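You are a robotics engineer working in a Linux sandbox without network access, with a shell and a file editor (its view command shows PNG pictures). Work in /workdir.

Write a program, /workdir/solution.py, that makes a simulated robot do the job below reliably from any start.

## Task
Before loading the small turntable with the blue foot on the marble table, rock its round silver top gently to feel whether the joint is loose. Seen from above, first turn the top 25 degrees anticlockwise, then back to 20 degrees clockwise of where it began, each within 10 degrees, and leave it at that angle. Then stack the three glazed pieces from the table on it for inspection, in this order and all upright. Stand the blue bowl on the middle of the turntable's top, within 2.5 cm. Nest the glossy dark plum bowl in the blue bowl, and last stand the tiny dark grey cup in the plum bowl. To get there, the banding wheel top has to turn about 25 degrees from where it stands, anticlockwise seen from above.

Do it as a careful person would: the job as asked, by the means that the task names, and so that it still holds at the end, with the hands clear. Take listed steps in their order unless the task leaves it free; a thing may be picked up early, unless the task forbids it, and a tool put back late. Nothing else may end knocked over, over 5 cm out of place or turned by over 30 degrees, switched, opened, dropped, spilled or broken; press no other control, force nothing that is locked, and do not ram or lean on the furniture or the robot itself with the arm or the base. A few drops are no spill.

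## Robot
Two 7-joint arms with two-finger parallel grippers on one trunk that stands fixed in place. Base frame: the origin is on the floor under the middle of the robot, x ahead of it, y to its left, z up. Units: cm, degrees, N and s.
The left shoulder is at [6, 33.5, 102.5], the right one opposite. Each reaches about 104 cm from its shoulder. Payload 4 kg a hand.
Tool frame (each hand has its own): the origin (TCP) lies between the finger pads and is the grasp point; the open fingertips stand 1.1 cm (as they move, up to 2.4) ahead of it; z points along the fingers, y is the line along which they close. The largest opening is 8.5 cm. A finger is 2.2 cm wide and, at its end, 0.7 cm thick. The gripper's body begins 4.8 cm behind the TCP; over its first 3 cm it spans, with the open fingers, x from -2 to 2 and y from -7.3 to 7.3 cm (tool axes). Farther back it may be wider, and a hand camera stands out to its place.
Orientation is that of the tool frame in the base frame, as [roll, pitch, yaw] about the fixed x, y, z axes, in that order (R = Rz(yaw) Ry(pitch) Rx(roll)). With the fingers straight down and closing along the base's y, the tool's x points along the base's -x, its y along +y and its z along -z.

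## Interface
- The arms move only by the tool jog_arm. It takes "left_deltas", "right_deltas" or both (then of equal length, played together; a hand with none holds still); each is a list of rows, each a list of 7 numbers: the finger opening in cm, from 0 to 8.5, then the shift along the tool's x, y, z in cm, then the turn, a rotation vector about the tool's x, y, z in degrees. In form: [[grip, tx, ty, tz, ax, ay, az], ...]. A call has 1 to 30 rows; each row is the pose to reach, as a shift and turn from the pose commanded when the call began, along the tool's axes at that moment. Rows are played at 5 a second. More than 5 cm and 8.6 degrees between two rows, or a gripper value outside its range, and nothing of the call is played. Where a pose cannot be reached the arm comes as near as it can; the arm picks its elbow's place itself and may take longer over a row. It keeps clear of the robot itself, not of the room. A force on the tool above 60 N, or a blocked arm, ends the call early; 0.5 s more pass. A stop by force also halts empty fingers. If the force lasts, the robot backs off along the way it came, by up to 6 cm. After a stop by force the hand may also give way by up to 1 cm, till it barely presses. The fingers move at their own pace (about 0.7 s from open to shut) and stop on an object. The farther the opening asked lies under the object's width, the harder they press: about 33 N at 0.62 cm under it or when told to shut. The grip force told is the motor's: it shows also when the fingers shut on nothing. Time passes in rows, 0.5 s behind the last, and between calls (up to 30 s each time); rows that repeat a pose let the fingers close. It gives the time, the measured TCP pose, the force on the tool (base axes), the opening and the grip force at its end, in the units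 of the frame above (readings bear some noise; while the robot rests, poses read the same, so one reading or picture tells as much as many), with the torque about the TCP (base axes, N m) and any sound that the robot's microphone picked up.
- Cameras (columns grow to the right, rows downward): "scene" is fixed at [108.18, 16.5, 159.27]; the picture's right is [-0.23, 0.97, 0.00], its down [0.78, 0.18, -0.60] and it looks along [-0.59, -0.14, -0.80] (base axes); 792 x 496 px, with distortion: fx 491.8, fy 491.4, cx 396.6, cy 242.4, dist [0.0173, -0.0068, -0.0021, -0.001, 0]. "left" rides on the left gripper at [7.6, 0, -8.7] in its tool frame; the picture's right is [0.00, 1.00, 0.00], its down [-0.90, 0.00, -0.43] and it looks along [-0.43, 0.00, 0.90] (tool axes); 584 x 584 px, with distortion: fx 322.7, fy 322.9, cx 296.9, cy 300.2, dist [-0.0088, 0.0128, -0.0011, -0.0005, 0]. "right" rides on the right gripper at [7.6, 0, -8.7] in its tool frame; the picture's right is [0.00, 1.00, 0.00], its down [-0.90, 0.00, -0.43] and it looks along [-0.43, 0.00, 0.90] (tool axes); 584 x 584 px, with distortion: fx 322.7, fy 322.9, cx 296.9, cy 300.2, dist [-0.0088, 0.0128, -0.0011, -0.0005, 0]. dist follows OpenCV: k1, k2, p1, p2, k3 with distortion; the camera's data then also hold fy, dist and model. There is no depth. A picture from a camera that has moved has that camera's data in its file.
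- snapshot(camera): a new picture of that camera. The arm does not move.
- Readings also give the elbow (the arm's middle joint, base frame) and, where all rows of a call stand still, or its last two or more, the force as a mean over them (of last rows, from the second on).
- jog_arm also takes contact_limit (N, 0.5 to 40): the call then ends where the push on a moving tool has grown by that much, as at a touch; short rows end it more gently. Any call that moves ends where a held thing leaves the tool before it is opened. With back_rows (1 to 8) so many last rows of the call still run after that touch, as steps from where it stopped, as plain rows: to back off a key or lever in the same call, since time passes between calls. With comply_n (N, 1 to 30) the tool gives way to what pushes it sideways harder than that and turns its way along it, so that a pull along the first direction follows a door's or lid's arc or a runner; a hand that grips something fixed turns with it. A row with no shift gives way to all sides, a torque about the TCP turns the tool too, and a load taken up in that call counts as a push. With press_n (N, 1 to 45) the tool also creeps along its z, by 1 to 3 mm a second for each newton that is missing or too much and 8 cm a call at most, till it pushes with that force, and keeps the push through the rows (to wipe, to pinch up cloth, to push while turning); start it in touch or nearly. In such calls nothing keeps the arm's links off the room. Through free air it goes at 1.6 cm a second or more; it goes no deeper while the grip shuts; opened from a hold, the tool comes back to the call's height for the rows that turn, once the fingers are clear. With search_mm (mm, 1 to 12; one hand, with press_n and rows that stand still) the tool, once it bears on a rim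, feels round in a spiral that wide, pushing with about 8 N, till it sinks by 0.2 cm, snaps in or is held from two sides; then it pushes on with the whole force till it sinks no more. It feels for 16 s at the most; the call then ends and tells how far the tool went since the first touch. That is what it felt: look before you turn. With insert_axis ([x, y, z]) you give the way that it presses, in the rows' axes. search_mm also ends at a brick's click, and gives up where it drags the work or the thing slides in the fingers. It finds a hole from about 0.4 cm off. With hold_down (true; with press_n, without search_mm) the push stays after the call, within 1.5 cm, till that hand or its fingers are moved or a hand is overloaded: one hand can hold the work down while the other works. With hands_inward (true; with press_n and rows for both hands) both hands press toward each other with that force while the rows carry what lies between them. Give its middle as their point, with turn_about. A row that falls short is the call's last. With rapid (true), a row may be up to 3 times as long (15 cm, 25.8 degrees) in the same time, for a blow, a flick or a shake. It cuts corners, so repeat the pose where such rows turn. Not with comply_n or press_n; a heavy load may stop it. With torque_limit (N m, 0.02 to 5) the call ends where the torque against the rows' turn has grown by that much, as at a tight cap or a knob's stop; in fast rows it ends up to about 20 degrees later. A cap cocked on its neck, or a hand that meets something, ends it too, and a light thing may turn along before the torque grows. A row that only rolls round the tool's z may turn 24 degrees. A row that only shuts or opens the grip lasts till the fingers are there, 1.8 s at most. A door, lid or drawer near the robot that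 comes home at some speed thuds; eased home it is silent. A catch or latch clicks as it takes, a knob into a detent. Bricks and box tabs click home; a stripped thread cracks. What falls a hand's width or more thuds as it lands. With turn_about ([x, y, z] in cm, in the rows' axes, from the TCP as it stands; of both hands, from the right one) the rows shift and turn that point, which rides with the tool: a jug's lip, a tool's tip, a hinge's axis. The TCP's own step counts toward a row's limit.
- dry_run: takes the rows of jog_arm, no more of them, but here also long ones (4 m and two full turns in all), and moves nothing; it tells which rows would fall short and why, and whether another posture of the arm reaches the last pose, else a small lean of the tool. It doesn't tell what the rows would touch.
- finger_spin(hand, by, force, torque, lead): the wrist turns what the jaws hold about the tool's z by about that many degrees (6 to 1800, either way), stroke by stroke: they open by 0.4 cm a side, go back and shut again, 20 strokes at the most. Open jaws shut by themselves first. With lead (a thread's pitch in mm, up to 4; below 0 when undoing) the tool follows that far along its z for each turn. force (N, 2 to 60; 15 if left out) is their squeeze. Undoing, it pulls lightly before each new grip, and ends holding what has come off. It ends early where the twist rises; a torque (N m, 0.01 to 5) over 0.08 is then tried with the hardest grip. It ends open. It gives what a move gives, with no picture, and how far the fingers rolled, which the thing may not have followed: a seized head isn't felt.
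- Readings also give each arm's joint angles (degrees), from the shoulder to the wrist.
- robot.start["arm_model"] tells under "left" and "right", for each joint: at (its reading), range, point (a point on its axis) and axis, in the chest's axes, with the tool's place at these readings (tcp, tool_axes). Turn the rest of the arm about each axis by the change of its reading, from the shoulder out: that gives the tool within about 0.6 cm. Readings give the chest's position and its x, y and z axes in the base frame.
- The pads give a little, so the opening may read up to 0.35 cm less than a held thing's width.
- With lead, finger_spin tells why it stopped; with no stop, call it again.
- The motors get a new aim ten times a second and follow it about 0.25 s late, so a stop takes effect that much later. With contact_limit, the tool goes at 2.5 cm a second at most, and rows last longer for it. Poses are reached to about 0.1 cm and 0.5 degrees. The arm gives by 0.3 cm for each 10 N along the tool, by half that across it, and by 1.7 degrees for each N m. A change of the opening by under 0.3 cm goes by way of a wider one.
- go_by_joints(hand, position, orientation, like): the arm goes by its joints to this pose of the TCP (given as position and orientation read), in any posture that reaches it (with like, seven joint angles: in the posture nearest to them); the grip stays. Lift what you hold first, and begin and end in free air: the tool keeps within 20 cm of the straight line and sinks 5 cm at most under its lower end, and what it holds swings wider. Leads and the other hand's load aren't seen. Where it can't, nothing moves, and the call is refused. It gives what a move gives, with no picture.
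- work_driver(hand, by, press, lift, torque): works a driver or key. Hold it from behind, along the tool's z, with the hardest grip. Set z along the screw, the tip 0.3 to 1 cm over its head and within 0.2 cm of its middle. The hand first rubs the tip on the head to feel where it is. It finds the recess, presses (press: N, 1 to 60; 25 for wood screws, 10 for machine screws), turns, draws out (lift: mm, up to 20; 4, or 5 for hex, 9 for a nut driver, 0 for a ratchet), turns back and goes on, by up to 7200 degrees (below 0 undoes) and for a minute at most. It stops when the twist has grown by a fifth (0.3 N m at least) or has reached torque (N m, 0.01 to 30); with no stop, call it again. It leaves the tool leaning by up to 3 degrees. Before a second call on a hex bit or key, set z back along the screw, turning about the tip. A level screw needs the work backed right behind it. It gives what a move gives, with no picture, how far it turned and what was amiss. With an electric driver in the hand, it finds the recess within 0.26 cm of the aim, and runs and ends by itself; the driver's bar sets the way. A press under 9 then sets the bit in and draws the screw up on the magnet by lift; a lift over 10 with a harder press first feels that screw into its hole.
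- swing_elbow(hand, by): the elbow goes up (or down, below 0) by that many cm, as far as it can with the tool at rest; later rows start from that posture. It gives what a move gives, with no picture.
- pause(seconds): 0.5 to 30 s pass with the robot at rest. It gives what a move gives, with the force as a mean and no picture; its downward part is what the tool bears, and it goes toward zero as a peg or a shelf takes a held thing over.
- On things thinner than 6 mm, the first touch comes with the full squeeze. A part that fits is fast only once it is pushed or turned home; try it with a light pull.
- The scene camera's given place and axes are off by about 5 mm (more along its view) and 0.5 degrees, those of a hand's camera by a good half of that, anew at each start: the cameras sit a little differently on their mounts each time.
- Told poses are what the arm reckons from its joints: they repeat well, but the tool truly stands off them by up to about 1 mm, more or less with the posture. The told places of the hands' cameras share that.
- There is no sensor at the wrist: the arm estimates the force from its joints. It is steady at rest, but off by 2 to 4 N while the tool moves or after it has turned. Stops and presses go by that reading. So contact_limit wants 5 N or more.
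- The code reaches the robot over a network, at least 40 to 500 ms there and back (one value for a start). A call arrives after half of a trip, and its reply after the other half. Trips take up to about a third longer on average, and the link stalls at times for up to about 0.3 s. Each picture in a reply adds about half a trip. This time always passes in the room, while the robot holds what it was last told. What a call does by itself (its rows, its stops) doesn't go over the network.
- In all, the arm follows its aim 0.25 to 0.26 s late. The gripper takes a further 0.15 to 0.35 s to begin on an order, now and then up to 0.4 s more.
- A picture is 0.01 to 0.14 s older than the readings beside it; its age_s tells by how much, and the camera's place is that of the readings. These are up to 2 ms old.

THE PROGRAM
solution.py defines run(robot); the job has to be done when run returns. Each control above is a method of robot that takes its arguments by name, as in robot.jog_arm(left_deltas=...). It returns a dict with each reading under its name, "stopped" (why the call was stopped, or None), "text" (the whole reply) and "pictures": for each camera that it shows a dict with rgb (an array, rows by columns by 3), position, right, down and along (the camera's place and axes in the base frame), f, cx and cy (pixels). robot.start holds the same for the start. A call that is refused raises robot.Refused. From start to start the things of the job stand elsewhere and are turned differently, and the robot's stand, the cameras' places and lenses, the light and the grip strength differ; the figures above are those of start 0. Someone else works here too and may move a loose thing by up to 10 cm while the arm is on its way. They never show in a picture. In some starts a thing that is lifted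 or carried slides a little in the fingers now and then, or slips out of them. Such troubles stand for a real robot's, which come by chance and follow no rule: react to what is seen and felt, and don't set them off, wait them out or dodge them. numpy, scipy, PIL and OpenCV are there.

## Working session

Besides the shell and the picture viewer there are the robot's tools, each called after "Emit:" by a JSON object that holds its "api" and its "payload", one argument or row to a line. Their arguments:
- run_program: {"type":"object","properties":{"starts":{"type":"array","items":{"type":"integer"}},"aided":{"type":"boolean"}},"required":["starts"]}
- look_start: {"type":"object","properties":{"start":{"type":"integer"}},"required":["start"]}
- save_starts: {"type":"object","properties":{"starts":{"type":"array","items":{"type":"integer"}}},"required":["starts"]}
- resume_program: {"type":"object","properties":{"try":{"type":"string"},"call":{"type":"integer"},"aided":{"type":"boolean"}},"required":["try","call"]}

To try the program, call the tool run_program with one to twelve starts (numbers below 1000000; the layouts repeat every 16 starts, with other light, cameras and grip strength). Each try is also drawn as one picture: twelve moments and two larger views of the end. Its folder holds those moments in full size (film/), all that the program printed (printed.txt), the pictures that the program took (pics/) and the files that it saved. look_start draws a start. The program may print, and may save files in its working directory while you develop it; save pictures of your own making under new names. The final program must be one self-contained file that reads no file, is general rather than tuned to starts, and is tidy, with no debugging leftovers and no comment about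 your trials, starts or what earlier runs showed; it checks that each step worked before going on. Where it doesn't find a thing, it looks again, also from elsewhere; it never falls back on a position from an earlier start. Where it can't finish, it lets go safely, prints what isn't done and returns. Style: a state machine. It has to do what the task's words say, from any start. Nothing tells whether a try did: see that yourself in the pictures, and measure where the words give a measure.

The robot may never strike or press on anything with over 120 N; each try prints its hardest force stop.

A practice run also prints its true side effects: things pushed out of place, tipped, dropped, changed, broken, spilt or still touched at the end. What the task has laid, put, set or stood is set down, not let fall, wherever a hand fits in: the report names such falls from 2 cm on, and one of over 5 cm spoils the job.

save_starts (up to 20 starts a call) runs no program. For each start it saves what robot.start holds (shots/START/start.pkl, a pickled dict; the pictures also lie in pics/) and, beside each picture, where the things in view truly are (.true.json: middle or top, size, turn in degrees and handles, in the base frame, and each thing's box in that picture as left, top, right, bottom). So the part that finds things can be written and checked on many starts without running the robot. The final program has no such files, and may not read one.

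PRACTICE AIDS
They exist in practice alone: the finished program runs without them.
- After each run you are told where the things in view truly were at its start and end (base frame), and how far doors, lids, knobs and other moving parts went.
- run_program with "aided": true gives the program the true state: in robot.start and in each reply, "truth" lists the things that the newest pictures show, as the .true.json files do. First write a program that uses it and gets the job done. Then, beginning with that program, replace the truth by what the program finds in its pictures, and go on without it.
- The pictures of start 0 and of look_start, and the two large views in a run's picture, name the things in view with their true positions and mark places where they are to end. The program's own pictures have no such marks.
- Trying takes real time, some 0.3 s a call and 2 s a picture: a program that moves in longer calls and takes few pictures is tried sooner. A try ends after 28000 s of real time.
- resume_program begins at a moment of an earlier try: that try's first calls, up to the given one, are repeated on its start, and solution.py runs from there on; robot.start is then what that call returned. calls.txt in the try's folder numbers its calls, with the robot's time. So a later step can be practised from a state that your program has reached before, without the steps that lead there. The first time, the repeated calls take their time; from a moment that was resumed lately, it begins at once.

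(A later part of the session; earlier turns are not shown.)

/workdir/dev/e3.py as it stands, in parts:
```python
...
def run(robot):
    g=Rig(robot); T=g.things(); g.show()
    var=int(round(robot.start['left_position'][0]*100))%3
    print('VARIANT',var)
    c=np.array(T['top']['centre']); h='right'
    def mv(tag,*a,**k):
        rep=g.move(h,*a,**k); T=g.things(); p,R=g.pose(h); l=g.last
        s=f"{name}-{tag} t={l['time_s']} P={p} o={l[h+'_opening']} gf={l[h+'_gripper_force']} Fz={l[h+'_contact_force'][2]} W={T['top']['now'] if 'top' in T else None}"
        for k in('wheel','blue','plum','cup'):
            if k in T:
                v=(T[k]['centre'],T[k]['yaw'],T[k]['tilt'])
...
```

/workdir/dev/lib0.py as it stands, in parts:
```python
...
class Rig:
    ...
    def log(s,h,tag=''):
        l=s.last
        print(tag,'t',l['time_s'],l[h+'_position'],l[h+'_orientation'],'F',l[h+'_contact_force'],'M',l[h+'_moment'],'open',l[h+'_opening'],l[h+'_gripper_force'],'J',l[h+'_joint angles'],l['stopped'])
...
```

```bash
cd /workdir; for s in 2 4 5 6 7 8; do echo == $s; grep -E "VARIANT|blue-(shut|down|open|out)" runs/004_start$s/printed.txt | cut -c1-170; done; grep -E "look|pre" runs/004_start4/printed.txt | cut -c1-170; grep blue- runs/004_start6/printed.txt | cut -c1-170
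```

```text
== 2
VARIANT 0
blue-shut t=9.1 P=[ 55.39 -32.55  82.39] o=0.71 gf=21.3 Fz=1.4 W=90.0 blue=([62.1, -30.4, 79.2], -93.0, 1) rel=[-0.3  5.9  5. ] 
blue-down t=19.6 P=[43.22 -1.27 88.81] o=0.71 gf=20.5 Fz=-2.9 W=90.3 blue=([49.9, 0.9, 85.7], -93.0, 1) rel=[-0.3  5.9  4.9] 
blue-open t=21.5 P=[43.23 -1.26 88.83] o=2.99 gf=0.1 Fz=-0.9 W=90.6 blue=([50.0, 1.0, 85.6], -92.0, 0) rel=[-0.2  6.   5.1] 
blue-out t=24.0 P=[41.17 -2.03 96.56] o=2.99 gf=0.1 Fz=-0.9 W=90.6 rel=[-0.2  5.9 13.1] 
== 4
VARIANT 0
blue-shut t=16.4 P=[ 55.56 -22.89  82.32] o=0.76 gf=32.9 Fz=4.0 W=90.0 blue=([62.1, -20.7, 79.2], -94.0, 1) rel=[-0.1  5.8  4.9] 
blue-down t=26.0 P=[48.54  3.8  88.82] o=0.76 gf=33.2 Fz=0.8 W=90.0 blue=([55.1, 6.0, 85.7], -93.0, 1) rel=[-0.2  5.8  4.9] 
blue-open t=27.8 P=[48.55  3.8  88.84] o=3.01 gf=0.0 Fz=3.2 W=90.7 blue=([55.1, 6.0, 85.6], -92.0, 0) rel=[-0.2  5.8  5. ] 
blue-out t=30.0 P=[46.49  3.09 96.52] o=3.01 gf=0.1 Fz=2.8 W=90.7 rel=[-0.2  5.7 13. ] 
== 5
VARIANT 1
blue-shut t=9.9 P=[ 59.12 -34.    82.44] o=0.42 gf=21.1 Fz=-1.6 W=90.0 blue=([65.8, -32.3, 79.3], -177.0, 3) rel=[-0.7  5.7  4.9] 
blue-down t=20.8 P=[48.23 -5.64 88.93] o=0.42 gf=20.3 Fz=-4.0 W=90.1 blue=([55.0, -4.0, 85.7], -177.0, 3) rel=[-0.8  5.8  5. ] 
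blue-open t=23.0 P=[48.24 -5.63 88.94] o=3.0 gf=0.1 Fz=-1.4 W=91.9 blue=([55.0, -3.9, 85.6], -175.0, 0) rel=[-0.7  5.8  5.1] 
blue-out t=25.7 P=[46.23 -6.53 96.6 ] o=3.0 gf=0.1 Fz=-2.8 W=91.9 rel=[-0.5  5.8 13.1] 
== 6
VARIANT 0
blue-shut t=9.8 P=[ 55.84 -36.47  82.35] o=0.4 gf=37.5 Fz=-0.9 W=90.0 blue=([62.2, -33.4, 79.2], 2.0, 2) rel=[0.7 5.9 4.9] 
blue-down t=20.7 P=[48.63 -6.97 88.96] o=0.4 gf=37.6 Fz=-0.1 W=88.5 blue=([55.1, -4.0, 85.9], 0.0, 6) rel=[0.6 5.9 5. ] 
blue-open t=22.8 P=[48.6  -7.   88.86] o=3.01 gf=0.0 Fz=-2.0 W=82.9 blue=([55.3, -4.3, 85.6], -7.0, 0) rel=[0.2 6.  5.1] 
blue-out t=25.2 P=[46.49 -7.72 96.6 ] o=3.01 gf=0.0 Fz=-2.1 W=82.9 rel=[ 0.2  6.  13.2] 
== 7
VARIANT 0
blue-shut t=9.9 P=[ 41.69 -30.35  82.36] o=0.68 gf=36.1 Fz=7.0 W=90.0 blue=([48.1, -27.4, 79.2], -77.0, 1) rel=[0.5 5.9 5. ] 
blue-down t=20.1 P=[48.68 -1.92 88.82] o=0.68 gf=35.3 Fz=4.2 W=89.6 blue=([55.0, 1.0, 85.6], -78.0, 1) rel=[0.6 5.8 5. ] 
blue-open t=22.0 P=[48.68 -1.92 88.84] o=3.01 gf=0.1 Fz=5.7 W=88.9 blue=([54.8, 0.9, 85.6], -79.0, 0) rel=[0.6 5.6 5. ] 
blue-out t=24.4 P=[46.67 -2.69 96.61] o=3.01 gf=0.1 Fz=5.8 W=88.9 rel=[ 0.6  5.5 13. ] 
== 8
VARIANT 1
blue-shut t=9.3 P=[ 59.2  -28.95  82.39] o=0.48 gf=20.2 Fz=-0.2 W=90.0 blue=([65.9, -27.3, 79.2], -104.0, 1) rel=[-0.7  5.7  4.9] 
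blue-down t=19.7 P=[53.4   4.48 89.07] o=0.48 gf=20.1 Fz=-2.7 W=90.0 blue=([60.1, 6.0, 85.7], -105.0, 2) rel=[-0.9  5.6  5.1] 
blue-open t=21.9 P=[53.42  4.49 89.12] o=2.99 gf=0.0 Fz=-0.3 W=90.1 blue=([60.1, 6.1, 85.6], -104.0, 0) rel=[-0.8  5.6  5.3] 
blue-out t=24.2 P=[51.4   3.68 96.83] o=2.99 gf=0.1 Fz=-0.5 W=90.1 rel=[-0.7  5.6 13.3] 
blue-look t=2.8 P=[ 43.67 -27.94  97.77] o=4.0 gf=0.1 Fz=4.0 W=90.0 wheel=([55.0, 6.0, 78.1], 90.0, 0) blue=([54.4, -24.0, 79.1], -92.0, 0) plum=([76.8, -8.0, 78.8], 43.0
blue-look2 t=4.1 P=[ 45.39 -27.23  91.99] o=4.0 gf=0.1 Fz=3.6 W=90.0 rel=[-0.1  5.6 15. ] 
blue-pre t=5.1 P=[ 46.84 -26.74  86.22] o=4.0 gf=0.0 Fz=4.5 W=90.0 blue=([59.9, -21.5, 79.1], -91.0, 0) rel=[ 0.5 11.6 10.7] 
blue-look t=6.5 P=[ 49.18 -25.46  97.84] o=4.0 gf=0.1 Fz=3.7 W=90.0 blue=([62.0, -20.5, 79.1], -91.0, 0) rel=[ 0.3  8.  21.8] 
blue-look2 t=7.8 P=[ 50.82 -24.71  91.94] o=4.0 gf=0.1 Fz=3.8 W=90.0 rel=[ 0.1  7.9 15.6] 
blue-pre t=8.8 P=[ 52.38 -24.26  86.25] o=4.0 gf=0.0 Fz=4.4 W=90.0 rel=[0.2 8.  9.7] 
blue-look t=10.3 P=[ 51.31 -24.37  97.85] o=4.0 gf=0.1 Fz=2.4 W=90.0 rel=[ 0.1  5.8 21.2] 
blue-look2 t=11.5 P=[ 52.86 -23.81  91.97] o=4.0 gf=0.1 Fz=3.5 W=90.0 rel=[-0.   5.8 15. ] 
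blue-pre t=12.5 P=[ 54.48 -23.2   86.31] o=4.0 gf=0.0 Fz=4.3 W=90.0 rel=[-0.1  5.7  9.1] 
plum-look t=32.6 P=[ 67.41 -11.56  98.26] o=4.0 gf=0.1 Fz=4.3 W=90.7 rel=[ 0.2  5.3 21.2] 
plum-look2 t=33.8 P=[ 68.63 -10.87  92.49] o=4.0 gf=0.1 Fz=4.8 W=90.7 rel=[-0.1  5.4 15.3] 
plum-pre t=35.0 P=[ 69.91 -10.48  86.55] o=4.0 gf=0.0 Fz=3.9 W=90.7 rel=[-0.   5.4  9.2] 
cup-look t=57.3 P=[51.69 43.91 95.99] o=7.04 gf=0.0 Fz=1.6 W=90.6 rel=[-0.  -0.  17.7] 
cup-look2 t=58.3 P=[51.74 43.91 90.01] o=7.04 gf=0.1 Fz=1.2 W=90.6 rel=[ 0.  -0.  11.7] 
cup-pre t=59.6 P=[51.67 43.82 83.99] o=7.04 gf=0.1 Fz=1.9 W=90.6 rel=[-0.   0.1  5.7] 
blue-look t=2.9 P=[ 51.78 -38.04  97.8 ] o=4.0 gf=0.0 Fz=-1.6 W=90.0 wheel=([55.0, -4.0, 78.1], 90.0, 0) blue=([62.4, -34.1, 79.1], -6.0, 0) plum=([83.7, -12.1, 78.8], -1
blue-look2 t=4.3 P=[ 53.21 -37.39  92.02] o=4.0 gf=0.1 Fz=-0.9 W=90.0 rel=[ 0.   5.8 15.1] 
blue-pre t=6.0 P=[ 54.9  -36.85  86.22] o=4.0 gf=0.1 Fz=0.3 W=90.0 rel=[-0.   5.7  9. ] 
blue-at t=7.6 P=[ 55.85 -36.42  82.33] o=4.0 gf=0.0 Fz=-0.3 W=90.0 rel=[-0.1  5.8  5. ] 
blue-shut t=9.8 P=[ 55.84 -36.47  82.35] o=0.4 gf=37.5 Fz=-0.9 W=90.0 blue=([62.2, -33.4, 79.2], 2.0, 2) rel=[0.7 5.9 4.9] 
blue-lift t=11.7 P=[ 55.86 -36.54  84.43] o=0.4 gf=37.5 Fz=-3.9 W=90.0 blue=([62.2, -33.4, 81.5], 2.0, 3) rel=[0.8 5.9 4.8] 
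blue-up t=13.3 P=[ 55.89 -36.37  90.8 ] o=0.36 gf=37.7 Fz=-3.5 W=90.0 blue=([62.3, -33.4, 87.7], 1.0, 6) rel=[0.6 5.9 4.9] 
blue-over t=17.4 P=[48.55 -6.39 90.81] o=0.36 gf=37.6 Fz=-3.9 W=90.0 blue=([54.9, -3.4, 87.6], 1.0, 5) rel=[0.7 5.8 5. ] 
blue-low t=18.5 P=[48.59 -6.98 90.79] o=0.36 gf=37.5 Fz=-3.3 W=90.0 blue=([55.0, -4.0, 87.6], 1.0, 5) rel=[0.6 5.9 5. ] 
blue-down t=20.7 P=[48.63 -6.97 88.96] o=0.4 gf=37.6 Fz=-0.1 W=88.5 blue=([55.1, -4.0, 85.9], 0.0, 6) rel=[0.6 5.9 5. ] 
blue-open t=22.8 P=[48.6  -7.   88.86] o=3.01 gf=0.0 Fz=-2.0 W=82.9 blue=([55.3, -4.3, 85.6], -7.0, 0) rel=[0.2 6.  5.1] 
blue-out t=25.2 P=[46.49 -7.72 96.6 ] o=3.01 gf=0.0 Fz=-2.1 W=82.9 rel=[ 0.2  6.  13.2] 
```

Emit:
{"api": "save_starts", "payload": {
  "starts": [20,21,22,23,24,25,26,27,28,29,30,31,32,33,34,35,36,37,38,39]
}}

```text
shots/20: start.pkl, pics/000_scene.true.json, pics/000_right.true.json, pics/000_left.true.json
shots/21: start.pkl, pics/000_scene.true.json, pics/000_right.true.json, pics/000_left.true.json
shots/22: start.pkl, pics/000_scene.true.json, pics/000_right.true.json, pics/000_left.true.json
shots/23: start.pkl, pics/000_scene.true.json, pics/000_right.true.json, pics/000_left.true.json
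shots/24: start.pkl, pics/000_scene.true.json, pics/000_right.true.json, pics/000_left.true.json
shots/25: start.pkl, pics/000_scene.true.json, pics/000_right.true.json, pics/000_left.true.json
shots/26: start.pkl, pics/000_scene.true.json, pics/000_right.true.json, pics/000_left.true.json
shots/27: start.pkl, pics/000_scene.true.json, pics/000_right.true.json, pics/000_left.true.json
shots/28: start.pkl, pics/000_scene.true.json, pics/000_right.true.json, pics/000_left.true.json
shots/29: start.pkl, pics/000_scene.true.json, pics/000_right.true.json, pics/000_left.true.json
shots/30: start.pkl, pics/000_scene.true.json, pics/000_right.true.json, pics/000_left.true.json
shots/31: start.pkl, pics/000_scene.true.json, pics/000_right.true.json, pics/000_left.true.json
shots/32: start.pkl, pics/000_scene.true.json, pics/000_right.true.json, pics/000_left.true.json
shots/33: start.pkl, pics/000_scene.true.json, pics/000_right.true.json, pics/000_left.true.json
shots/34: start.pkl, pics/000_scene.true.json, pics/000_right.true.json, pics/000_left.true.json
shots/35: start.pkl, pics/000_scene.true.json, pics/000_right.true.json, pics/000_left.true.json
shots/36: start.pkl, pics/000_scene.true.json, pics/000_right.true.json, pics/000_left.true.json
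shots/37: start.pkl, pics/000_scene.true.json, pics/000_right.true.json, pics/000_left.true.json
shots/38: start.pkl, pics/000_scene.true.json, pics/000_right.true.json, pics/000_left.true.json
shots/39: start.pkl, pics/000_scene.true.json, pics/000_right.true.json, pics/000_left.true.json
```

Emit:
{"api": "save_starts", "payload": {
  "starts": [40,41,42,43,44,45,46,47,48,49,50,51,52,53,54,55,56,57,58,59]
}}

```text
shots/40: start.pkl, pics/000_scene.true.json, pics/000_right.true.json, pics/000_left.true.json
shots/41: start.pkl, pics/000_scene.true.json, pics/000_right.true.json, pics/000_left.true.json
shots/42: start.pkl, pics/000_scene.true.json, pics/000_right.true.json, pics/000_left.true.json
shots/43: start.pkl, pics/000_scene.true.json, pics/000_right.true.json, pics/000_left.true.json
shots/44: start.pkl, pics/000_scene.true.json, pics/000_right.true.json, pics/000_left.true.json
shots/45: start.pkl, pics/000_scene.true.json, pics/000_right.true.json, pics/000_left.true.json
shots/46: start.pkl, pics/000_scene.true.json, pics/000_right.true.json, pics/000_left.true.json
shots/47: start.pkl, pics/000_scene.true.json, pics/000_right.true.json, pics/000_left.true.json
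shots/48: start.pkl, pics/000_scene.true.json, pics/000_right.true.json, pics/000_left.true.json
shots/49: start.pkl, pics/000_scene.true.json, pics/000_right.true.json, pics/000_left.true.json
shots/50: start.pkl, pics/000_scene.true.json, pics/000_right.true.json, pics/000_left.true.json
shots/51: start.pkl, pics/000_scene.true.json, pics/000_right.true.json, pics/000_left.true.json
shots/52: start.pkl, pics/000_scene.true.json, pics/000_right.true.json, pics/000_left.true.json
shots/53: start.pkl, pics/000_scene.true.json, pics/000_right.true.json, pics/000_left.true.json
shots/54: start.pkl, pics/000_scene.true.json, pics/000_right.true.json, pics/000_left.true.json
shots/55: start.pkl, pics/000_scene.true.json, pics/000_right.true.json, pics/000_left.true.json
shots/56: start.pkl, pics/000_scene.true.json, pics/000_right.true.json, pics/000_left.true.json
shots/57: start.pkl, pics/000_scene.true.json, pics/000_right.true.json, pics/000_left.true.json
shots/58: start.pkl, pics/000_scene.true.json, pics/000_right.true.json, pics/000_left.true.json
shots/59: start.pkl, pics/000_scene.true.json, pics/000_right.true.json, pics/000_left.true.json
```

```bash
cd /workdir; cat > dev/data.py <<'EOF'
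import pickle,json,glob,numpy as np
def things(T):
    T=T['things'] if isinstance(T,dict) else T
    o={}
    for t in T:
        if t['name']=='banding wheel top': o['top']=t
        if t['name']=='banding wheel': o['wheel']=t
        if t['name']=='glazed cup' and 'centre' in t: o['cup']=t
        if t['name']=='glazed bowl' and 'centre' in t: o['blue' if max(t['size'])>14 else 'plum']=t
    return o
def start(s):
    d=pickle.load(open(f'/workdir/shots/{s}/start.pkl','rb')); T={}
    for c in ['left','right','scene']: T.update(things(json.load(open(f'/workdir/shots/{s}/pics/000_{c}.true.json'))))
    return d,T
def starts(): return sorted(int(f.split('/')[-1]) for f in glob.glob('/workdir/shots/*'))
EOF
python3 - <<'EOF'
import sys; sys.path.insert(0,'dev')
from data import *
import cv2
for s in range(0,60,3):
    d,T=start(s); im=d['pictures']['scene']['rgb']; o=f'{s:2d} '
    for k in ['blue','plum','cup','top']:
        b=T[k]['box']; w=(b[2]-b[0])//5; h=(b[3]-b[1])//5
        px=im[max(0,b[1]+h):b[3]-h,b[0]+w:b[2]-w].reshape(-1,3)
        o+=f' {k} {np.median(px,0).astype(int)}'
    for c in ['scene','left','right']:
        im=d['pictures'][c]['rgb'];px=im.reshape(-1,3); px=px[px.min(1)>140]; o+=f' {c} {np.median(px,0).astype(int)}'
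    print(o,np.median(im[540:580,250:330].reshape(-1,3),0))
ims=[]
for s in [0,10,21,37]:
    d,T=start(s)
    ims.append(np.hstack([cv2.resize((255*(d['pictures'][c]['rgb'][325:475,x:x+130,::-1]/255.)**.6).astype(np.uint8),None,fx=2,fy=2) for c in ['left','right'] for x in (70,385)]))
cv2.imwrite('v/m.png',np.vstack(ims[:3]))
EOF
```

```text
 0  blue [ 27  61 111] plum [61  6 13] cup [33 23  9] top [229 210 201] scene [248 234 237] left [238 225 227] right [238 229 233] [13.  6.  1.]
 3  blue [ 29  61 108] plum [59  9  9] cup [74 57 39] top [189 160 147] scene [252 231 233] left [248 241 249] right [252 235 237] [15.  7.  2.]
 6  blue [23 48 82] plum [49  5  6] cup [68 51 35] top [190 161 146] scene [213 191 186] left [229 226 231] right [233 216 210] [13.  6.  1.]
 9  blue [ 28  61 111] plum [61  7 12] cup [32 21  5] top [189 169 160] scene [244 236 241] left [215 201 197] right [207 193 194] [10.  4.  1.]
12  blue [22 51 91] plum [48  6  7] cup [60 48 35] top [176 159 150] scene [207 200 203] left [212 194 185] right [232 213 211] [12.  5.  1.]
15  blue [ 30  61 106] plum [63  9 11] cup [77 62 47] top [196 169 156] scene [248 231 231] left [175 169 172] right [251 234 222] [16.  8.  1.]
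18  blue [ 25  55 100] plum [55  6  9] cup [28 18  3] top [179 157 147] scene [225 213 215] left [219 209 212] right [216 201 199] [12.  5.  1.]
21  blue [25 57 99] plum [57  7 10] cup [30 19  3] top [181 160 148] scene [231 221 221] left [230 217 217] right [238 224 222] [14.  7.  1.]
24  blue [ 25  56 104] plum [58  7 13] cup [82 66 49] top [212 194 188] scene [232 224 231] left [254 243 250] right [254 251 250] [17.  8.  1.]
27  blue [ 25  56 102] plum [57  5 10] cup [28 17  3] top [228 205 195] scene [232 214 215] left [223 209 209] right [234 224 232] [13.  7.  1.]
30  blue [ 27  57 100] plum [56  8 12] cup [59 44 27] top [210 184 169] scene [231 219 217] left [252 235 234] right [254 254 255] [16. 10.  1.]
33  blue [27 56 95] plum [53  6  8] cup [27 17  2] top [158 133 117] scene [228 211 208] left [248 234 234] right [186 175 174] [8. 4. 1.]
36  blue [ 33  65 110] plum [58  8 11] cup [78 65 50] top [211 191 181] scene [238 227 229] left [235 229 236] right [245 223 218] [14.  6.  2.]
39  blue [ 28  63 110] plum [56  5 12] cup [37 25  8] top [229 213 202] scene [235 227 229] left [212 205 208] right [212 208 211] [10.  6.  1.]
42  blue [ 32  65 111] plum [62  9 12] cup [30 20  5] top [181 157 144] scene [236 223 223] left [251 227 222] right [240 225 225] [12.  6.  1.]
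45  blue [ 33  65 110] plum [68  9 14] cup [84 65 45] top [244 212 190] scene [254 239 232] left [227 215 215] right [243 224 220] [16.  7.  1.]
48  blue [ 34  66 116] plum [65 10 14] cup [34 24  4] top [187 161 150] scene [244 233 237] left [254 242 244] right [230 219 219] [14.  6.  1.]
51  blue [ 26  56 100] plum [57  6 10] cup [27 17  3] top [183 164 157] scene [230 217 223] left [252 243 247] right [231 219 219] [14.  6.  1.]
54  blue [ 39  79 134] plum [81 16 17] cup [111  88  65] top [255 247 228] scene [254 254 253] left [238 224 222] right [232 229 231] [13.  7.  1.]
57  blue [ 24  60 108] plum [57  6 14] cup [27 20  6] top [206 189 179] scene [224 222 226] left [247 218 212] right [226 210 209] [13.  6.  2.]
```

View /workdir/v/m.png

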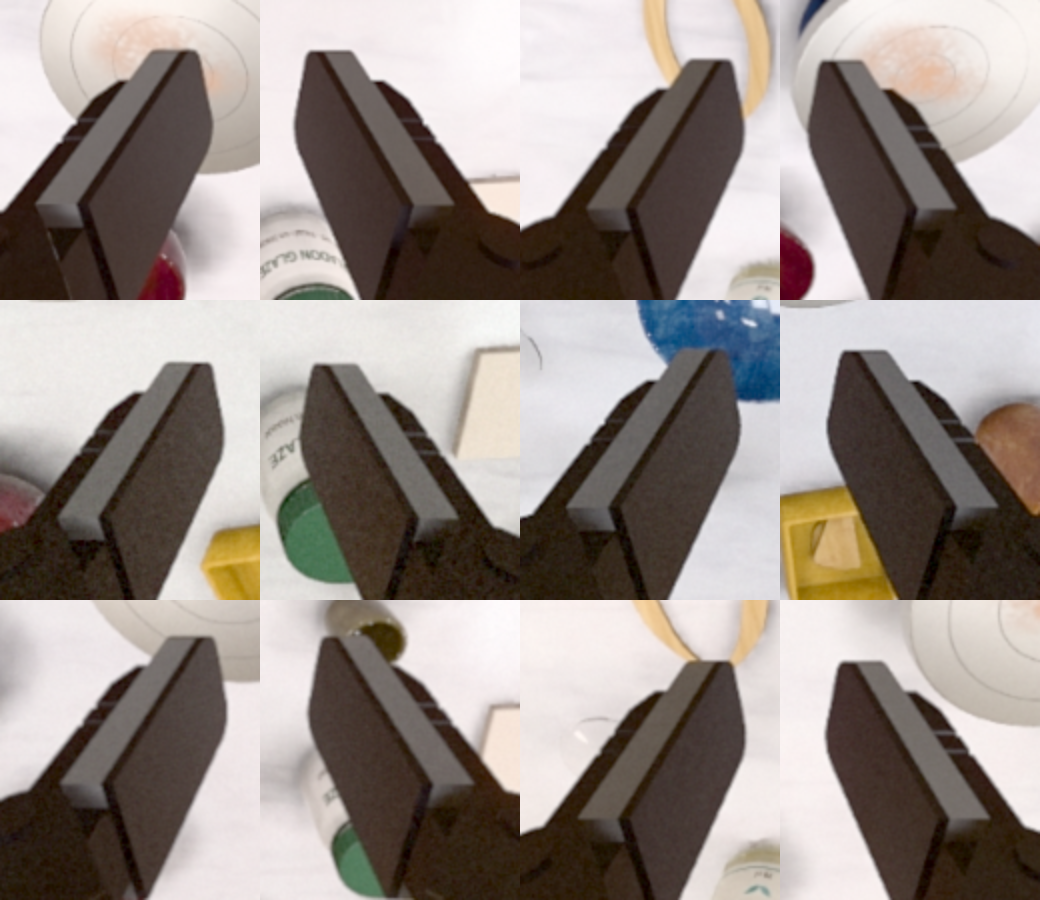

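```bash
cd /workdir; cat > dev/p1_vision.py <<'EOF'
"""Rock the banding wheel, then stack the blue bowl, the plum bowl and the cup on it.

Units are cm, degrees and N. Places are in the base frame unless told otherwise.
The file has four parts: shapes, seeing, moving, and the job's state machine.
"""
from collections import Counter, namedtuple
from itertools import product

import cv2
import numpy as np
from scipy.spatial.transform import Rotation

# ---------------------------------------------------------------- shapes

UP = np.array([0.0, 0.0, 1.0])
TABLE_Z = 76.0
WORK_AREA = ((30.0, 102.0), (-58.0, 64.0))

WHEEL_RADIUS, WHEEL_HEIGHT = 9.0, 6.4
WHEEL_RINGS = (2.25, 4.65, 7.2)

# Outer profiles, as (radius, height over the foot).
BOWL = np.array([(3.0, 0.0), (4.6, 1.4), (5.8, 2.7), (6.65, 4.3), (7.15, 6.1), (7.0, 6.3)])
PROFILE = {
    "blue": BOWL,
    "plum": BOWL * 0.9,
    "cup": np.array([(1.7, 0.0), (2.15, 0.7), (2.35, 1.8), (2.38, 4.45), (2.28, 4.6)]),
}
PIECES = ("blue", "plum", "cup")
FLOOR = 0.6
WALL = 0.42

Pose = namedtuple("Pose", "foot axis")


def unit(vector):
    return vector / max(np.linalg.norm(vector), 1e-9)


def flat(vector):
    return np.array([vector[0], vector[1], 0.0])


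def span(a, b):
    """Distance between two places, seen from above."""
    return float(np.hypot(a[0] - b[0], a[1] - b[1]))


def heading(degrees):
    return np.array([np.cos(np.radians(degrees)), np.sin(np.radians(degrees)), 0.0])


def bearing(vector):
    return float(np.degrees(np.arctan2(vector[1], vector[0])))


def wrap(degrees):
    return (degrees + 180.0) % 360.0 - 180.0


def turn(vector):
    return Rotation.from_rotvec(vector, degrees=True).as_matrix()


def swing(a, b):
    """The shortest rotation vector that takes direction a to direction b."""
    normal = np.cross(a, b)
    return unit(normal) * np.degrees(np.arctan2(np.linalg.norm(normal), a @ b))


def lean(axis):
    return float(np.degrees(np.arccos(np.clip(axis[2], -1.0, 1.0))))


def ramp(value, low, high):
    return np.clip((value - low) / (high - low), 0.0, 1.0)


def circle(radius, count, z=0.0):
    angle = np.arange(count) * 2 * np.pi / count
    return np.c_[radius * np.cos(angle), radius * np.sin(angle), np.full(count, z)]


def grid(x_range, y_range, step, z):
    x, y = np.meshgrid(np.arange(x_range[0], x_range[1] + step / 2, step),
                       np.arange(y_range[0], y_range[1] + step / 2, step))
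    return np.c_[x.ravel(), y.ravel(), np.full(x.size, z)]


def around(place, reach):
    return (place[0] - reach, place[0] + reach), (place[1] - reach, place[1] + reach)


def height(name):
    return PROFILE[name][-1, 1]


def radius(name):
    return PROFILE[name][:, 0].max()


def placed(points, pose):
    return points @ turn(swing(UP, pose.axis)).T + pose.foot


def shell(name, count):
    return np.vstack([circle(r, count, z) for r, z in PROFILE[name]])


def tip_reach(opening):
    """How far the fingertips stand ahead of the TCP; they swing on links."""
    return float(np.sqrt(5.7 ** 2 - (opening / 2 - 0.62) ** 2) - 3.3)


def hand_parts(opening):
    """The hand as eight-cornered blocks in the tool frame: (those ahead of its camera, the rest)."""
    def block(x, y, z, y_back=None):
        return np.array([(a, b, c) for c, ys in zip(z, (y, y_back or y)) for a in x for b in ys])

    gap, tip = opening / 2, tip_reach(opening)
    finger = [block((-1.1, 1.1), (gap, gap + 0.75), (tip, tip - 3.8)),
              block((-0.9, 0.9), (gap + 0.7, gap + 1.3), (tip - 0.6, tip - 3.8), (gap + 0.7, gap + 1.6)),
              block((-2.0, 2.0), (gap, gap + 3.0), (tip - 3.9, -7.8), (0.3, 5.2 + gap / 2))]
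    front = finger + [part * [1, -1, 1] for part in finger]
    front.append(block((-2.0, 2.0), (-3.8, 3.8), (-4.8, -7.8)))
    back = [block((-3.8, 3.8), (-3.8, 3.8), (-7.8, -13.0)),
            block((-6.2, -3.5), (-2.0, 2.0), (-7.8, -13.0)),
            block((6.3, 10.2), (-2.2, 2.2), (-8.0, -13.0)),
            block((3.5, 8.8), (-4.7, 4.7), (-13.0, -18.0)),
            block((-4.4, 4.4), (-4.4, 4.4), (-13.0, -24.0)),
            block((-5.0, 5.0), (-5.0, 5.0), (-24.0, -35.0))]
    return front, back


# ---------------------------------------------------------------- seeing

Fit = namedtuple("Fit", "pose support seen")


class View:
    """A white-balanced picture, its camera, and a mask of what the robot hides in it."""

    def __init__(self, picture, shift=0.0):
        self.place = np.asarray(picture["position"], float) + shift
        self.axes = np.array([picture["right"], picture["down"], picture["along"]], float)
        self.focal = np.array([picture["f"], picture.get("fy", picture["f"])])
        self.middle = np.array([picture["cx"], picture["cy"]])
        self.dist = np.asarray(picture.get("dist", np.zeros(5)), float)
        rgb = cv2.GaussianBlur(np.asarray(picture["rgb"], np.float32), (0, 0), 0.7)
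        pixels = rgb[::4, ::4].reshape(-1, 3)
        level = pixels.min(axis=1)
        self.rgb = rgb / np.maximum(np.median(pixels[level >= 0.8 * np.percentile(level, 95)], axis=0), 1)
        self.visible = np.ones(rgb.shape[:2], np.float32)

    def depth(self, points):
        return (points - self.place) @ self.axes[2]

    def project(self, points):
        local = (points - self.place) @ self.axes.T
        xy = np.clip(local[..., :2] / np.maximum(local[..., 2:], 0.3), -8, 8)
        x, y = np.clip(xy[..., 0], -1.2, 1.2), np.clip(xy[..., 1], -1.2, 1.2)
        k1, k2, p1, p2, k3 = self.dist
        r2 = x * x + y * y
        skew = np.stack([2 * p1 * x * y + p2 * (r2 + 2 * x * x), p1 * (r2 + 2 * y * y) + 2 * p2 * x * y], -1)
        return (xy * (1 + r2 * (k1 + r2 * (k2 + r2 * k3)))[..., None] + skew) * self.focal + self.middle

    def hide(self, points, margin=2):
        """Mask the convex body that these points span."""
        if self.depth(points).min() > 0.5:
            hull = cv2.convexHull(np.rint(self.project(points)).astype(np.int32))
            cv2.fillConvexPoly(self.visible, hull, 0.0)
            cv2.polylines(self.visible, [hull], True, 0.0, 2 * margin + 1)

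    def likeness(self, name):
        """For each pixel, from 0 to 1, how much it looks like the named stuff."""
        r, g, b = cv2.split(self.rgb)
        if name == "blue":
            return ramp((b - r) / (b + r + 0.1), 0.06, 0.26) * ramp(b - g, 0.0, 0.03)
        if name == "plum":
            return ramp((r - g) / (r + g + 0.06), 0.12, 0.36) * ramp((g - b) / (abs(r - g) + 0.01), 0.36, 0.18)
        if name == "cup":
            return (ramp(g, 0.55, 0.4) * ramp((g - b) / (g + b + 0.03), 0.06, 0.14)
                    * ramp((r - g) / (r + g + 0.03), 0.29, 0.2) * ramp(r - g, -0.03, -0.005))
        if name == "clay":
            return ramp((r - b) / (r + b + 0.1), 0.07, 0.13) * ramp(b, 0.25, 0.35) * ramp(r - g, 0.03, 0.08)
        if name == "pale":
            return ramp(b, 0.22, 0.38) * ramp(abs(r - b) / (r + b + 0.1), 0.13, 0.08)
        return ramp(np.maximum(r, b), 0.7, 0.3)


def sample(image, pixels):
    """The image's values at a two-dimensional array of pixel places; zero outside it."""
    return cv2.remap(image, np.ascontiguousarray(pixels, np.float32), None, cv2.INTER_LINEAR)


def outline(view, points, count):
    """Evenly spaced points on the outline of a convex body, and their outward normals in the picture."""
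    pixels = view.project(points)
    order = cv2.convexHull(pixels.astype(np.float32), returnPoints=False).ravel()
    order = np.append(order, order[0])
    sides = np.diff(pixels[order], axis=0)
    lengths = np.linalg.norm(sides, axis=1) + 1e-9
    ends = np.append(0.0, np.cumsum(lengths))
    at = (np.arange(count) + 0.5) * ends[-1] / count
    side = np.searchsorted(ends, at) - 1
    along = np.stack([np.interp(at, ends, points[order, k]) for k in range(3)], axis=1)
    return along, sides[side, ::-1] * [1, -1] / lengths[side, None]


def find_edges(view, likeness, points, normals, reach):
    """Per outline point: how many pixels outward the stuff ends, whether that is clear, whether in view."""
    steps = np.arange(-reach - 4, reach + 5)
    pixels = view.project(points)[:, None] + steps[None, :, None] * normals[:, None]
    visible = cv2.erode(sample(view.visible, pixels), np.ones((1, 7), np.uint8)) > 0.99
    kernel = np.array([[1, 1, 1, 1, 0, -1, -1, -1, -1]], np.float32) / 4
    drop = cv2.filter2D(sample(likeness, pixels), -1, kernel, borderType=cv2.BORDER_REPLICATE) * visible
    best = 4 + np.argmax((drop * (1 - 0.3 * abs(steps) / reach))[:, 4:-4], axis=1)
    rows = np.arange(len(points))
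    window = best[:, None] + np.arange(-3, 4)
    slope = np.linalg.norm(np.gradient(sample(view.rgb, pixels), axis=1), axis=2)
    weight = slope[rows[:, None], window] ** 3 + 1e-12
    offsets = (weight * steps[window]).sum(axis=1) / weight.sum(axis=1)
    return offsets, drop[rows, best] > 0.3, visible[:, reach + 4]


def robust_step(slopes, offsets, weights, scale, prior, so_far):
    """A Gauss-Newton step that ignores outliers; prior is how far each value may stray from its start."""
    step = np.zeros(slopes.shape[1])
    stiffness = 1.0 / np.square(prior)
    for _ in range(6):
        trust = weights / (1 + ((offsets - slopes @ step) / scale) ** 2) ** 2 / 9.0
        step = np.linalg.solve(slopes.T @ (slopes * trust[:, None]) + np.diag(stiffness),
                               slopes.T @ (trust * offsets) - stiffness * so_far)
    return step


def fit_outline(views, stuff, model, prior, reach):
    """Fit a model to the edges in the views, from up to reach cm off.

    model(view, values) gives outline points, their normals, their weights and how they move per unit of
    each value. The result is the values, the share of the visible outline that lies on an edge, and the
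    share of the outline that is visible.
    """
    values = np.zeros(len(prior))
    maps = [view.likeness(stuff) for view in views]
    for share in (1.0, 1.0, 0.6, 0.4, 0.25, 0.15, 0.1, 0.0, 0.0):
        found, widest = [], 0
        for view, likeness in zip(views, maps):
            points, normals, weights, motions = model(view, values)
            per_cm = view.focal[0] / max(view.depth(points).mean(), 5.0)
            wide = int(max(5, share * reach * per_cm))
            offsets, clear, visible = find_edges(view, likeness, points, normals, wide)
            slopes = np.stack([((view.project(points + 0.01 * motion) - view.project(points)) * normals).sum(1)
                               for motion in motions], axis=1) / 0.01
            on_edge = clear & visible & (abs(offsets) < max(2.0, 0.14 * per_cm))
            found.append((slopes, offsets, weights * clear, on_edge, visible))
            widest = max(widest, wide)
        slopes, offsets, weights, on_edge, visible = (np.concatenate(part) for part in zip(*found))
        values = values + robust_step(slopes, offsets, weights, 0.5 * widest, prior, values)
    return values, on_edge.sum() / max(visible.sum(), 1), visible.mean()


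def fit_piece(views, name, guess, reach=1.5, rise=0.002, tilt=0.02):
    """Refine a piece's pose; rise (cm) and tilt (degrees) tell how uncertain its height and axis are."""
    body = shell(name, 72)

    def pose_of(values):
        axis = turn([values[3], values[4], values[5]]) @ guess.axis
        return Pose(guess.foot + values[:3] + height(name) * (guess.axis - axis), axis)

    def model(view, values):
        pose = pose_of(values)
        points, normals = outline(view, placed(body, pose), 120)
        from_mouth = points - pose.foot - height(name) * pose.axis
        # A bowl's flank mirrors the table, so its rim is the better edge.
        weights = np.where((from_mouth @ pose.axis > -0.5) | (name == "cup"), 1.0, 0.1)
        return points, normals, weights, [*np.eye(3), *(np.radians(np.cross(e, from_mouth)) for e in np.eye(3))]

    values, support, seen = fit_outline(views, name, model, [3.0, 3.0, rise, tilt, tilt, tilt], reach)
    return Fit(pose_of(values), support, seen)


def match_piece(view, name, feet):
    """How well the picture shows the piece upright at each place: its colour within, and not around."""
    middle = UP * height(name) / 2
    body = shell(name, 12) - middle
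    centres = view.project(feet + middle)
    slopes = np.stack([view.project(feet + middle + e) - centres for e in np.eye(3)], axis=1)
    pixels = (body @ slopes).astype(np.float32)
    ways = circle(1.0, 14)[:, :2].astype(np.float32)
    rim = np.take_along_axis(pixels, np.argmax(pixels @ ways.T, axis=1)[..., None], axis=1)
    outer = centres[:, None] + rim * (1 + 1.2 / radius(name))
    inner = centres[:, None] + np.concatenate([rim * 0.75, rim[:, ::2] * 0.4], axis=1)
    likeness = view.likeness(name)
    backdrop = 1 - likeness
    if name == "cup":
        backdrop = np.maximum.reduce([view.likeness(stuff) for stuff in ("pale", "blue", "plum")])

    def share(image, at):
        return sample(image * view.visible, at).mean(axis=1) / np.maximum(sample(view.visible, at).mean(axis=1), 0.6)

    return share(likeness, inner) ** 2 * share(backdrop, outer)


def find_piece(view, name, area, z):
    """The piece standing upright at height z within the area, or None."""
    feet = grid(*area, 0.7 if name == "cup" else 1.2, z)
    middles = view.project(feet + UP * height(name) / 2)[None]
    feet = feet[sample(cv2.blur(view.likeness(name), (25, 25)), middles[:, :32000])[0].nonzero()[0]]
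    if not len(feet):
        return None
    scores = match_piece(view, name, feet)
    best, merit = None, 0.0
    for _ in range(3):
        index = np.argmax(scores)
        if scores[index] < max(0.3, merit):
            break
        fit = fit_piece([view], name, Pose(feet[index], UP), reach=1.0 if name == "cup" else 2.0)
        if fit.support > 0.5 and fit.seen > 0.45 and fit.support * scores[index] > merit:
            best, merit = fit, fit.support * scores[index]
        scores[np.linalg.norm(feet - feet[index], axis=1) < radius(name)] = 0
    return best


def find_wheel(view, area, z):
    """The middle of the wheel's top at height z: a pale disc with turned rings and a smear of clay."""
    def mean_at(image, middles, pattern):
        return sample(image, view.project(middles[:, None] + pattern)).mean(axis=1)

    middles = grid(*area, 1.2, z)
    scores = (mean_at(view.likeness("clay"), middles, np.vstack([circle(0.7, 5), circle(1.8, 9)]))
              * mean_at(np.maximum(view.likeness("pale"), 0.7 - view.visible), middles, circle(7.0, 16)) ** 2)
    grey = np.log(view.rgb[..., 0] + 0.1)
    lines = ramp(cv2.morphologyEx(grey, cv2.MORPH_BLACKHAT, np.ones((5, 5), np.uint8)), 0.005, 0.05)
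    lines *= view.visible * (cv2.erode(view.rgb[..., 2], np.ones((3, 3), np.uint8)) > 0.25)
    rings = np.vstack([circle(r, int(12 * r)) for r in WHEEL_RINGS[1:]])
    best, merit = None, 0.12
    for _ in range(4):
        index = np.argmax(scores)
        if scores[index] < 0.08:
            break
        scores[np.linalg.norm(middles - middles[index], axis=1) < 5.0] = 0
        tries = grid(*around(middles[index], 3.5), 0.12, z)
        response = mean_at(lines, tries, rings)
        if response.max() - np.median(response) > merit:
            best, merit = tries[np.argmax(response)], response.max() - np.median(response)
    if best is None:
        return None
    tries = grid(*around(best, 0.2), 0.025, z)
    return tries[np.argmax(mean_at(cv2.GaussianBlur(lines, (0, 0), 1.0), tries, rings))]


def camera_offset(view, position, rotation, opening):
    """Where a hand camera truly sits against its told place (tool axes), judged by its fingertips."""
    gap, tip = opening / 2, tip_reach(opening)
    pads = [np.array(list(product((-1.1, 1.1), (side * gap, side * (gap + 0.75)), (tip, tip - 3.7))))
            for side in (1, -1)]

    def model(_, offset):
        parts = [outline(view, (pad - offset) @ rotation.T + position, 110) for pad in pads]
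        points, normals = (np.concatenate(part) for part in zip(*parts))
        local = (points - position) @ rotation + offset
        free = (local[:, 2] > tip - 0.5) | ((local[:, 0] < -1.0) & (local[:, 2] > tip - 2.8))
        return points[free], normals[free], np.ones(free.sum()), list(-rotation.T)

    offset, support, _ = fit_outline([view], "dark", model, [0.4, 0.4, 0.4], 0.7)
    return offset, support
EOF
cat > dev/t1.py <<'EOF'
import sys,time; sys.path.insert(0,'dev')
from data import *
from p1_vision import *
np.set_printoptions(precision=2,suppress=True)
def pose(d,h): return np.array(d[h+'_position']),Rotation.from_euler('xyz',d[h+'_orientation'],degrees=True).as_matrix()
O=[]
for s in starts():
    d,T=start(s)
    for h in ['left','right']:
        o,q=camera_offset(View(d['pictures'][h]),*pose(d,h),d[h+'_opening']); O.append([*o,q])
O=np.array(O); print(O[:8]); print(O.mean(0),O.std(0),np.sort(O[:,3])[:10])
for f in ['01_left_above','02_left_touch','03_left_t25','04_left_t-20','05_left_after']:
    d=pickle.load(open(f'runs/002_start0/snap{f}.pkl','rb')); p,R=pose(d,'left')
    o,q=camera_offset(View(d['pictures']['left']),p,R,d['left_opening'])
    v=View(d['pictures']['left'],R@o); t=time.time()
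    w=find_wheel(v,WORK_AREA,82.4); print(o,q,w,find_wheel(View(d['pictures']['left']),WORK_AREA,82.4),time.time()-t)
    rs=np.arange(1,10,0.02); prof=np.median(sample(v.rgb[...,0].copy(),v.project(np.array([circle(r,100)[25:75] for r in rs])+w)),axis=1)
    from scipy.signal import find_peaks
    print(rs[find_peaks(-prof,prominence=0.03)[0]])
EOF
python3 dev/t1.py
```

```text
[[-0.28  0.3   0.16  0.77]
 [ 0.17  0.26 -0.15  0.82]
 [-0.25 -0.08  0.1   0.83]
 [-0.15  0.12  0.11  0.79]
 [-0.04  0.18  0.4   0.78]
 [ 0.19  0.09  0.21  0.82]
 [-0.   -0.22 -0.19  0.81]
 [-0.03  0.23 -0.09  0.63]]
[-0.01  0.04  0.05  0.8 ] [0.23 0.17 0.29 0.06] [0.63 0.64 0.65 0.65 0.66 0.66 0.7  0.7  0.71 0.71]
[-0.16  0.27  0.17] 0.7628865979381443 [59.86  0.57 82.4 ] [59.52  0.54 82.4 ] 0.27089405059814453
[4.04 4.58 7.3  8.58 9.16]
[-0.32  0.32  0.11] 0.6020408163265306 [59.81  0.97 82.4 ] [59.71  0.81 82.4 ] 0.17347455024719238
[2.4  4.08 6.74 6.86 8.72]
[-0.22  0.27  0.03] 0.6020408163265306 [60.    0.78 82.4 ] [59.96  0.47 82.4 ] 0.16801857948303223
[1.94 4.26 6.8  7.18 8.82 8.96]
[-0.22  0.33  0.31] 0.6288659793814433 [59.5   1.17 82.4 ] [59.59  0.61 82.4 ] 0.1742856502532959
[1.66 3.86 4.   6.46 8.42]
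[-0.12  0.23  0.22] 0.7938144329896907 [59.5   0.75 82.4 ] [59.62  0.42 82.4 ] 0.23299598693847656
[1.72 4.   6.64 8.62]
```

```bash
cd /workdir; cat > dev/t2.py <<'EOF'
import sys,time; sys.path.insert(0,'dev')
from data import *
from p1_vision import *
import p1_vision as V
np.set_printoptions(precision=2,suppress=True,linewidth=200)
def pose(d,h): return np.array(d[h+'_position']),Rotation.from_euler('xyz',d[h+'_orientation'],degrees=True).as_matrix()
V.WHEEL_RINGS=(2.0,4.2,6.8)
for f in ['01_left_above','02_left_touch','03_left_t25','04_left_t-20','05_left_after']:
    d=pickle.load(open(f'runs/002_start0/snap{f}.pkl','rb')); p,R=pose(d,'left')
    o=np.array([-.15,.25,.2])
    v=View(d['pictures']['left'],R@o); t=time.time()
    w=find_wheel(v,WORK_AREA,82.4); print(w)
    rs=np.arange(1,10,0.02); prof=np.median(sample(v.rgb[...,0].copy(),v.project(np.array([circle(r,100)[15:85] for r in rs])+w)),axis=1)
    from scipy.signal import find_peaks
    print(rs[find_peaks(-prof,prominence=0.03)[0]])
d=pickle.load(open(f'runs/003_start0/snap30_left_cuplook.pkl','rb'))
ims=[]
for d,h in [(start(2)[0],'left'),(d,'left')]:
    p,R=pose(d,h);w=d[h+'_opening']
    o,q=camera_offset(View(d['pictures'][h]),p,R,w); v=View(d['pictures'][h],R@o);print(o,q)
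    S=4;im=cv2.resize((255*(d['pictures'][h]['rgb'][320:480,70:520,::-1]/255.)**.6).astype(np.uint8),None,fx=S,fy=S,interpolation=cv2.INTER_CUBIC)
    for part in hand_parts(w)[0]:
        u=(v.project(part@R.T+p)-[70,320]+.5)*S
        cv2.polylines(im,[cv2.convexHull(u.astype(np.int32))],True,(0,255,0),1)
    ims.append(im)
cv2.imwrite('v/m.png',np.vstack(ims))
EOF
python3 dev/t2.py
```

```text
[59.8  1.  82.4]
[1.96 4.26 6.82 8.8 ]
[59.78  1.03 82.4 ]
[2.16 4.24 6.8  8.8 ]
[59.76  0.88 82.4 ]
[1.98 4.18 6.8  8.76]
[59.78  1.05 82.4 ]
[1.98 4.2  4.44 6.8  8.78]
[59.76  0.97 82.4 ]
[2.02 4.26 6.84 8.8 ]
[-0.04  0.18  0.4 ] 0.7755102040816326
[-0.24  0.34  0.15] 0.8686868686868687
```

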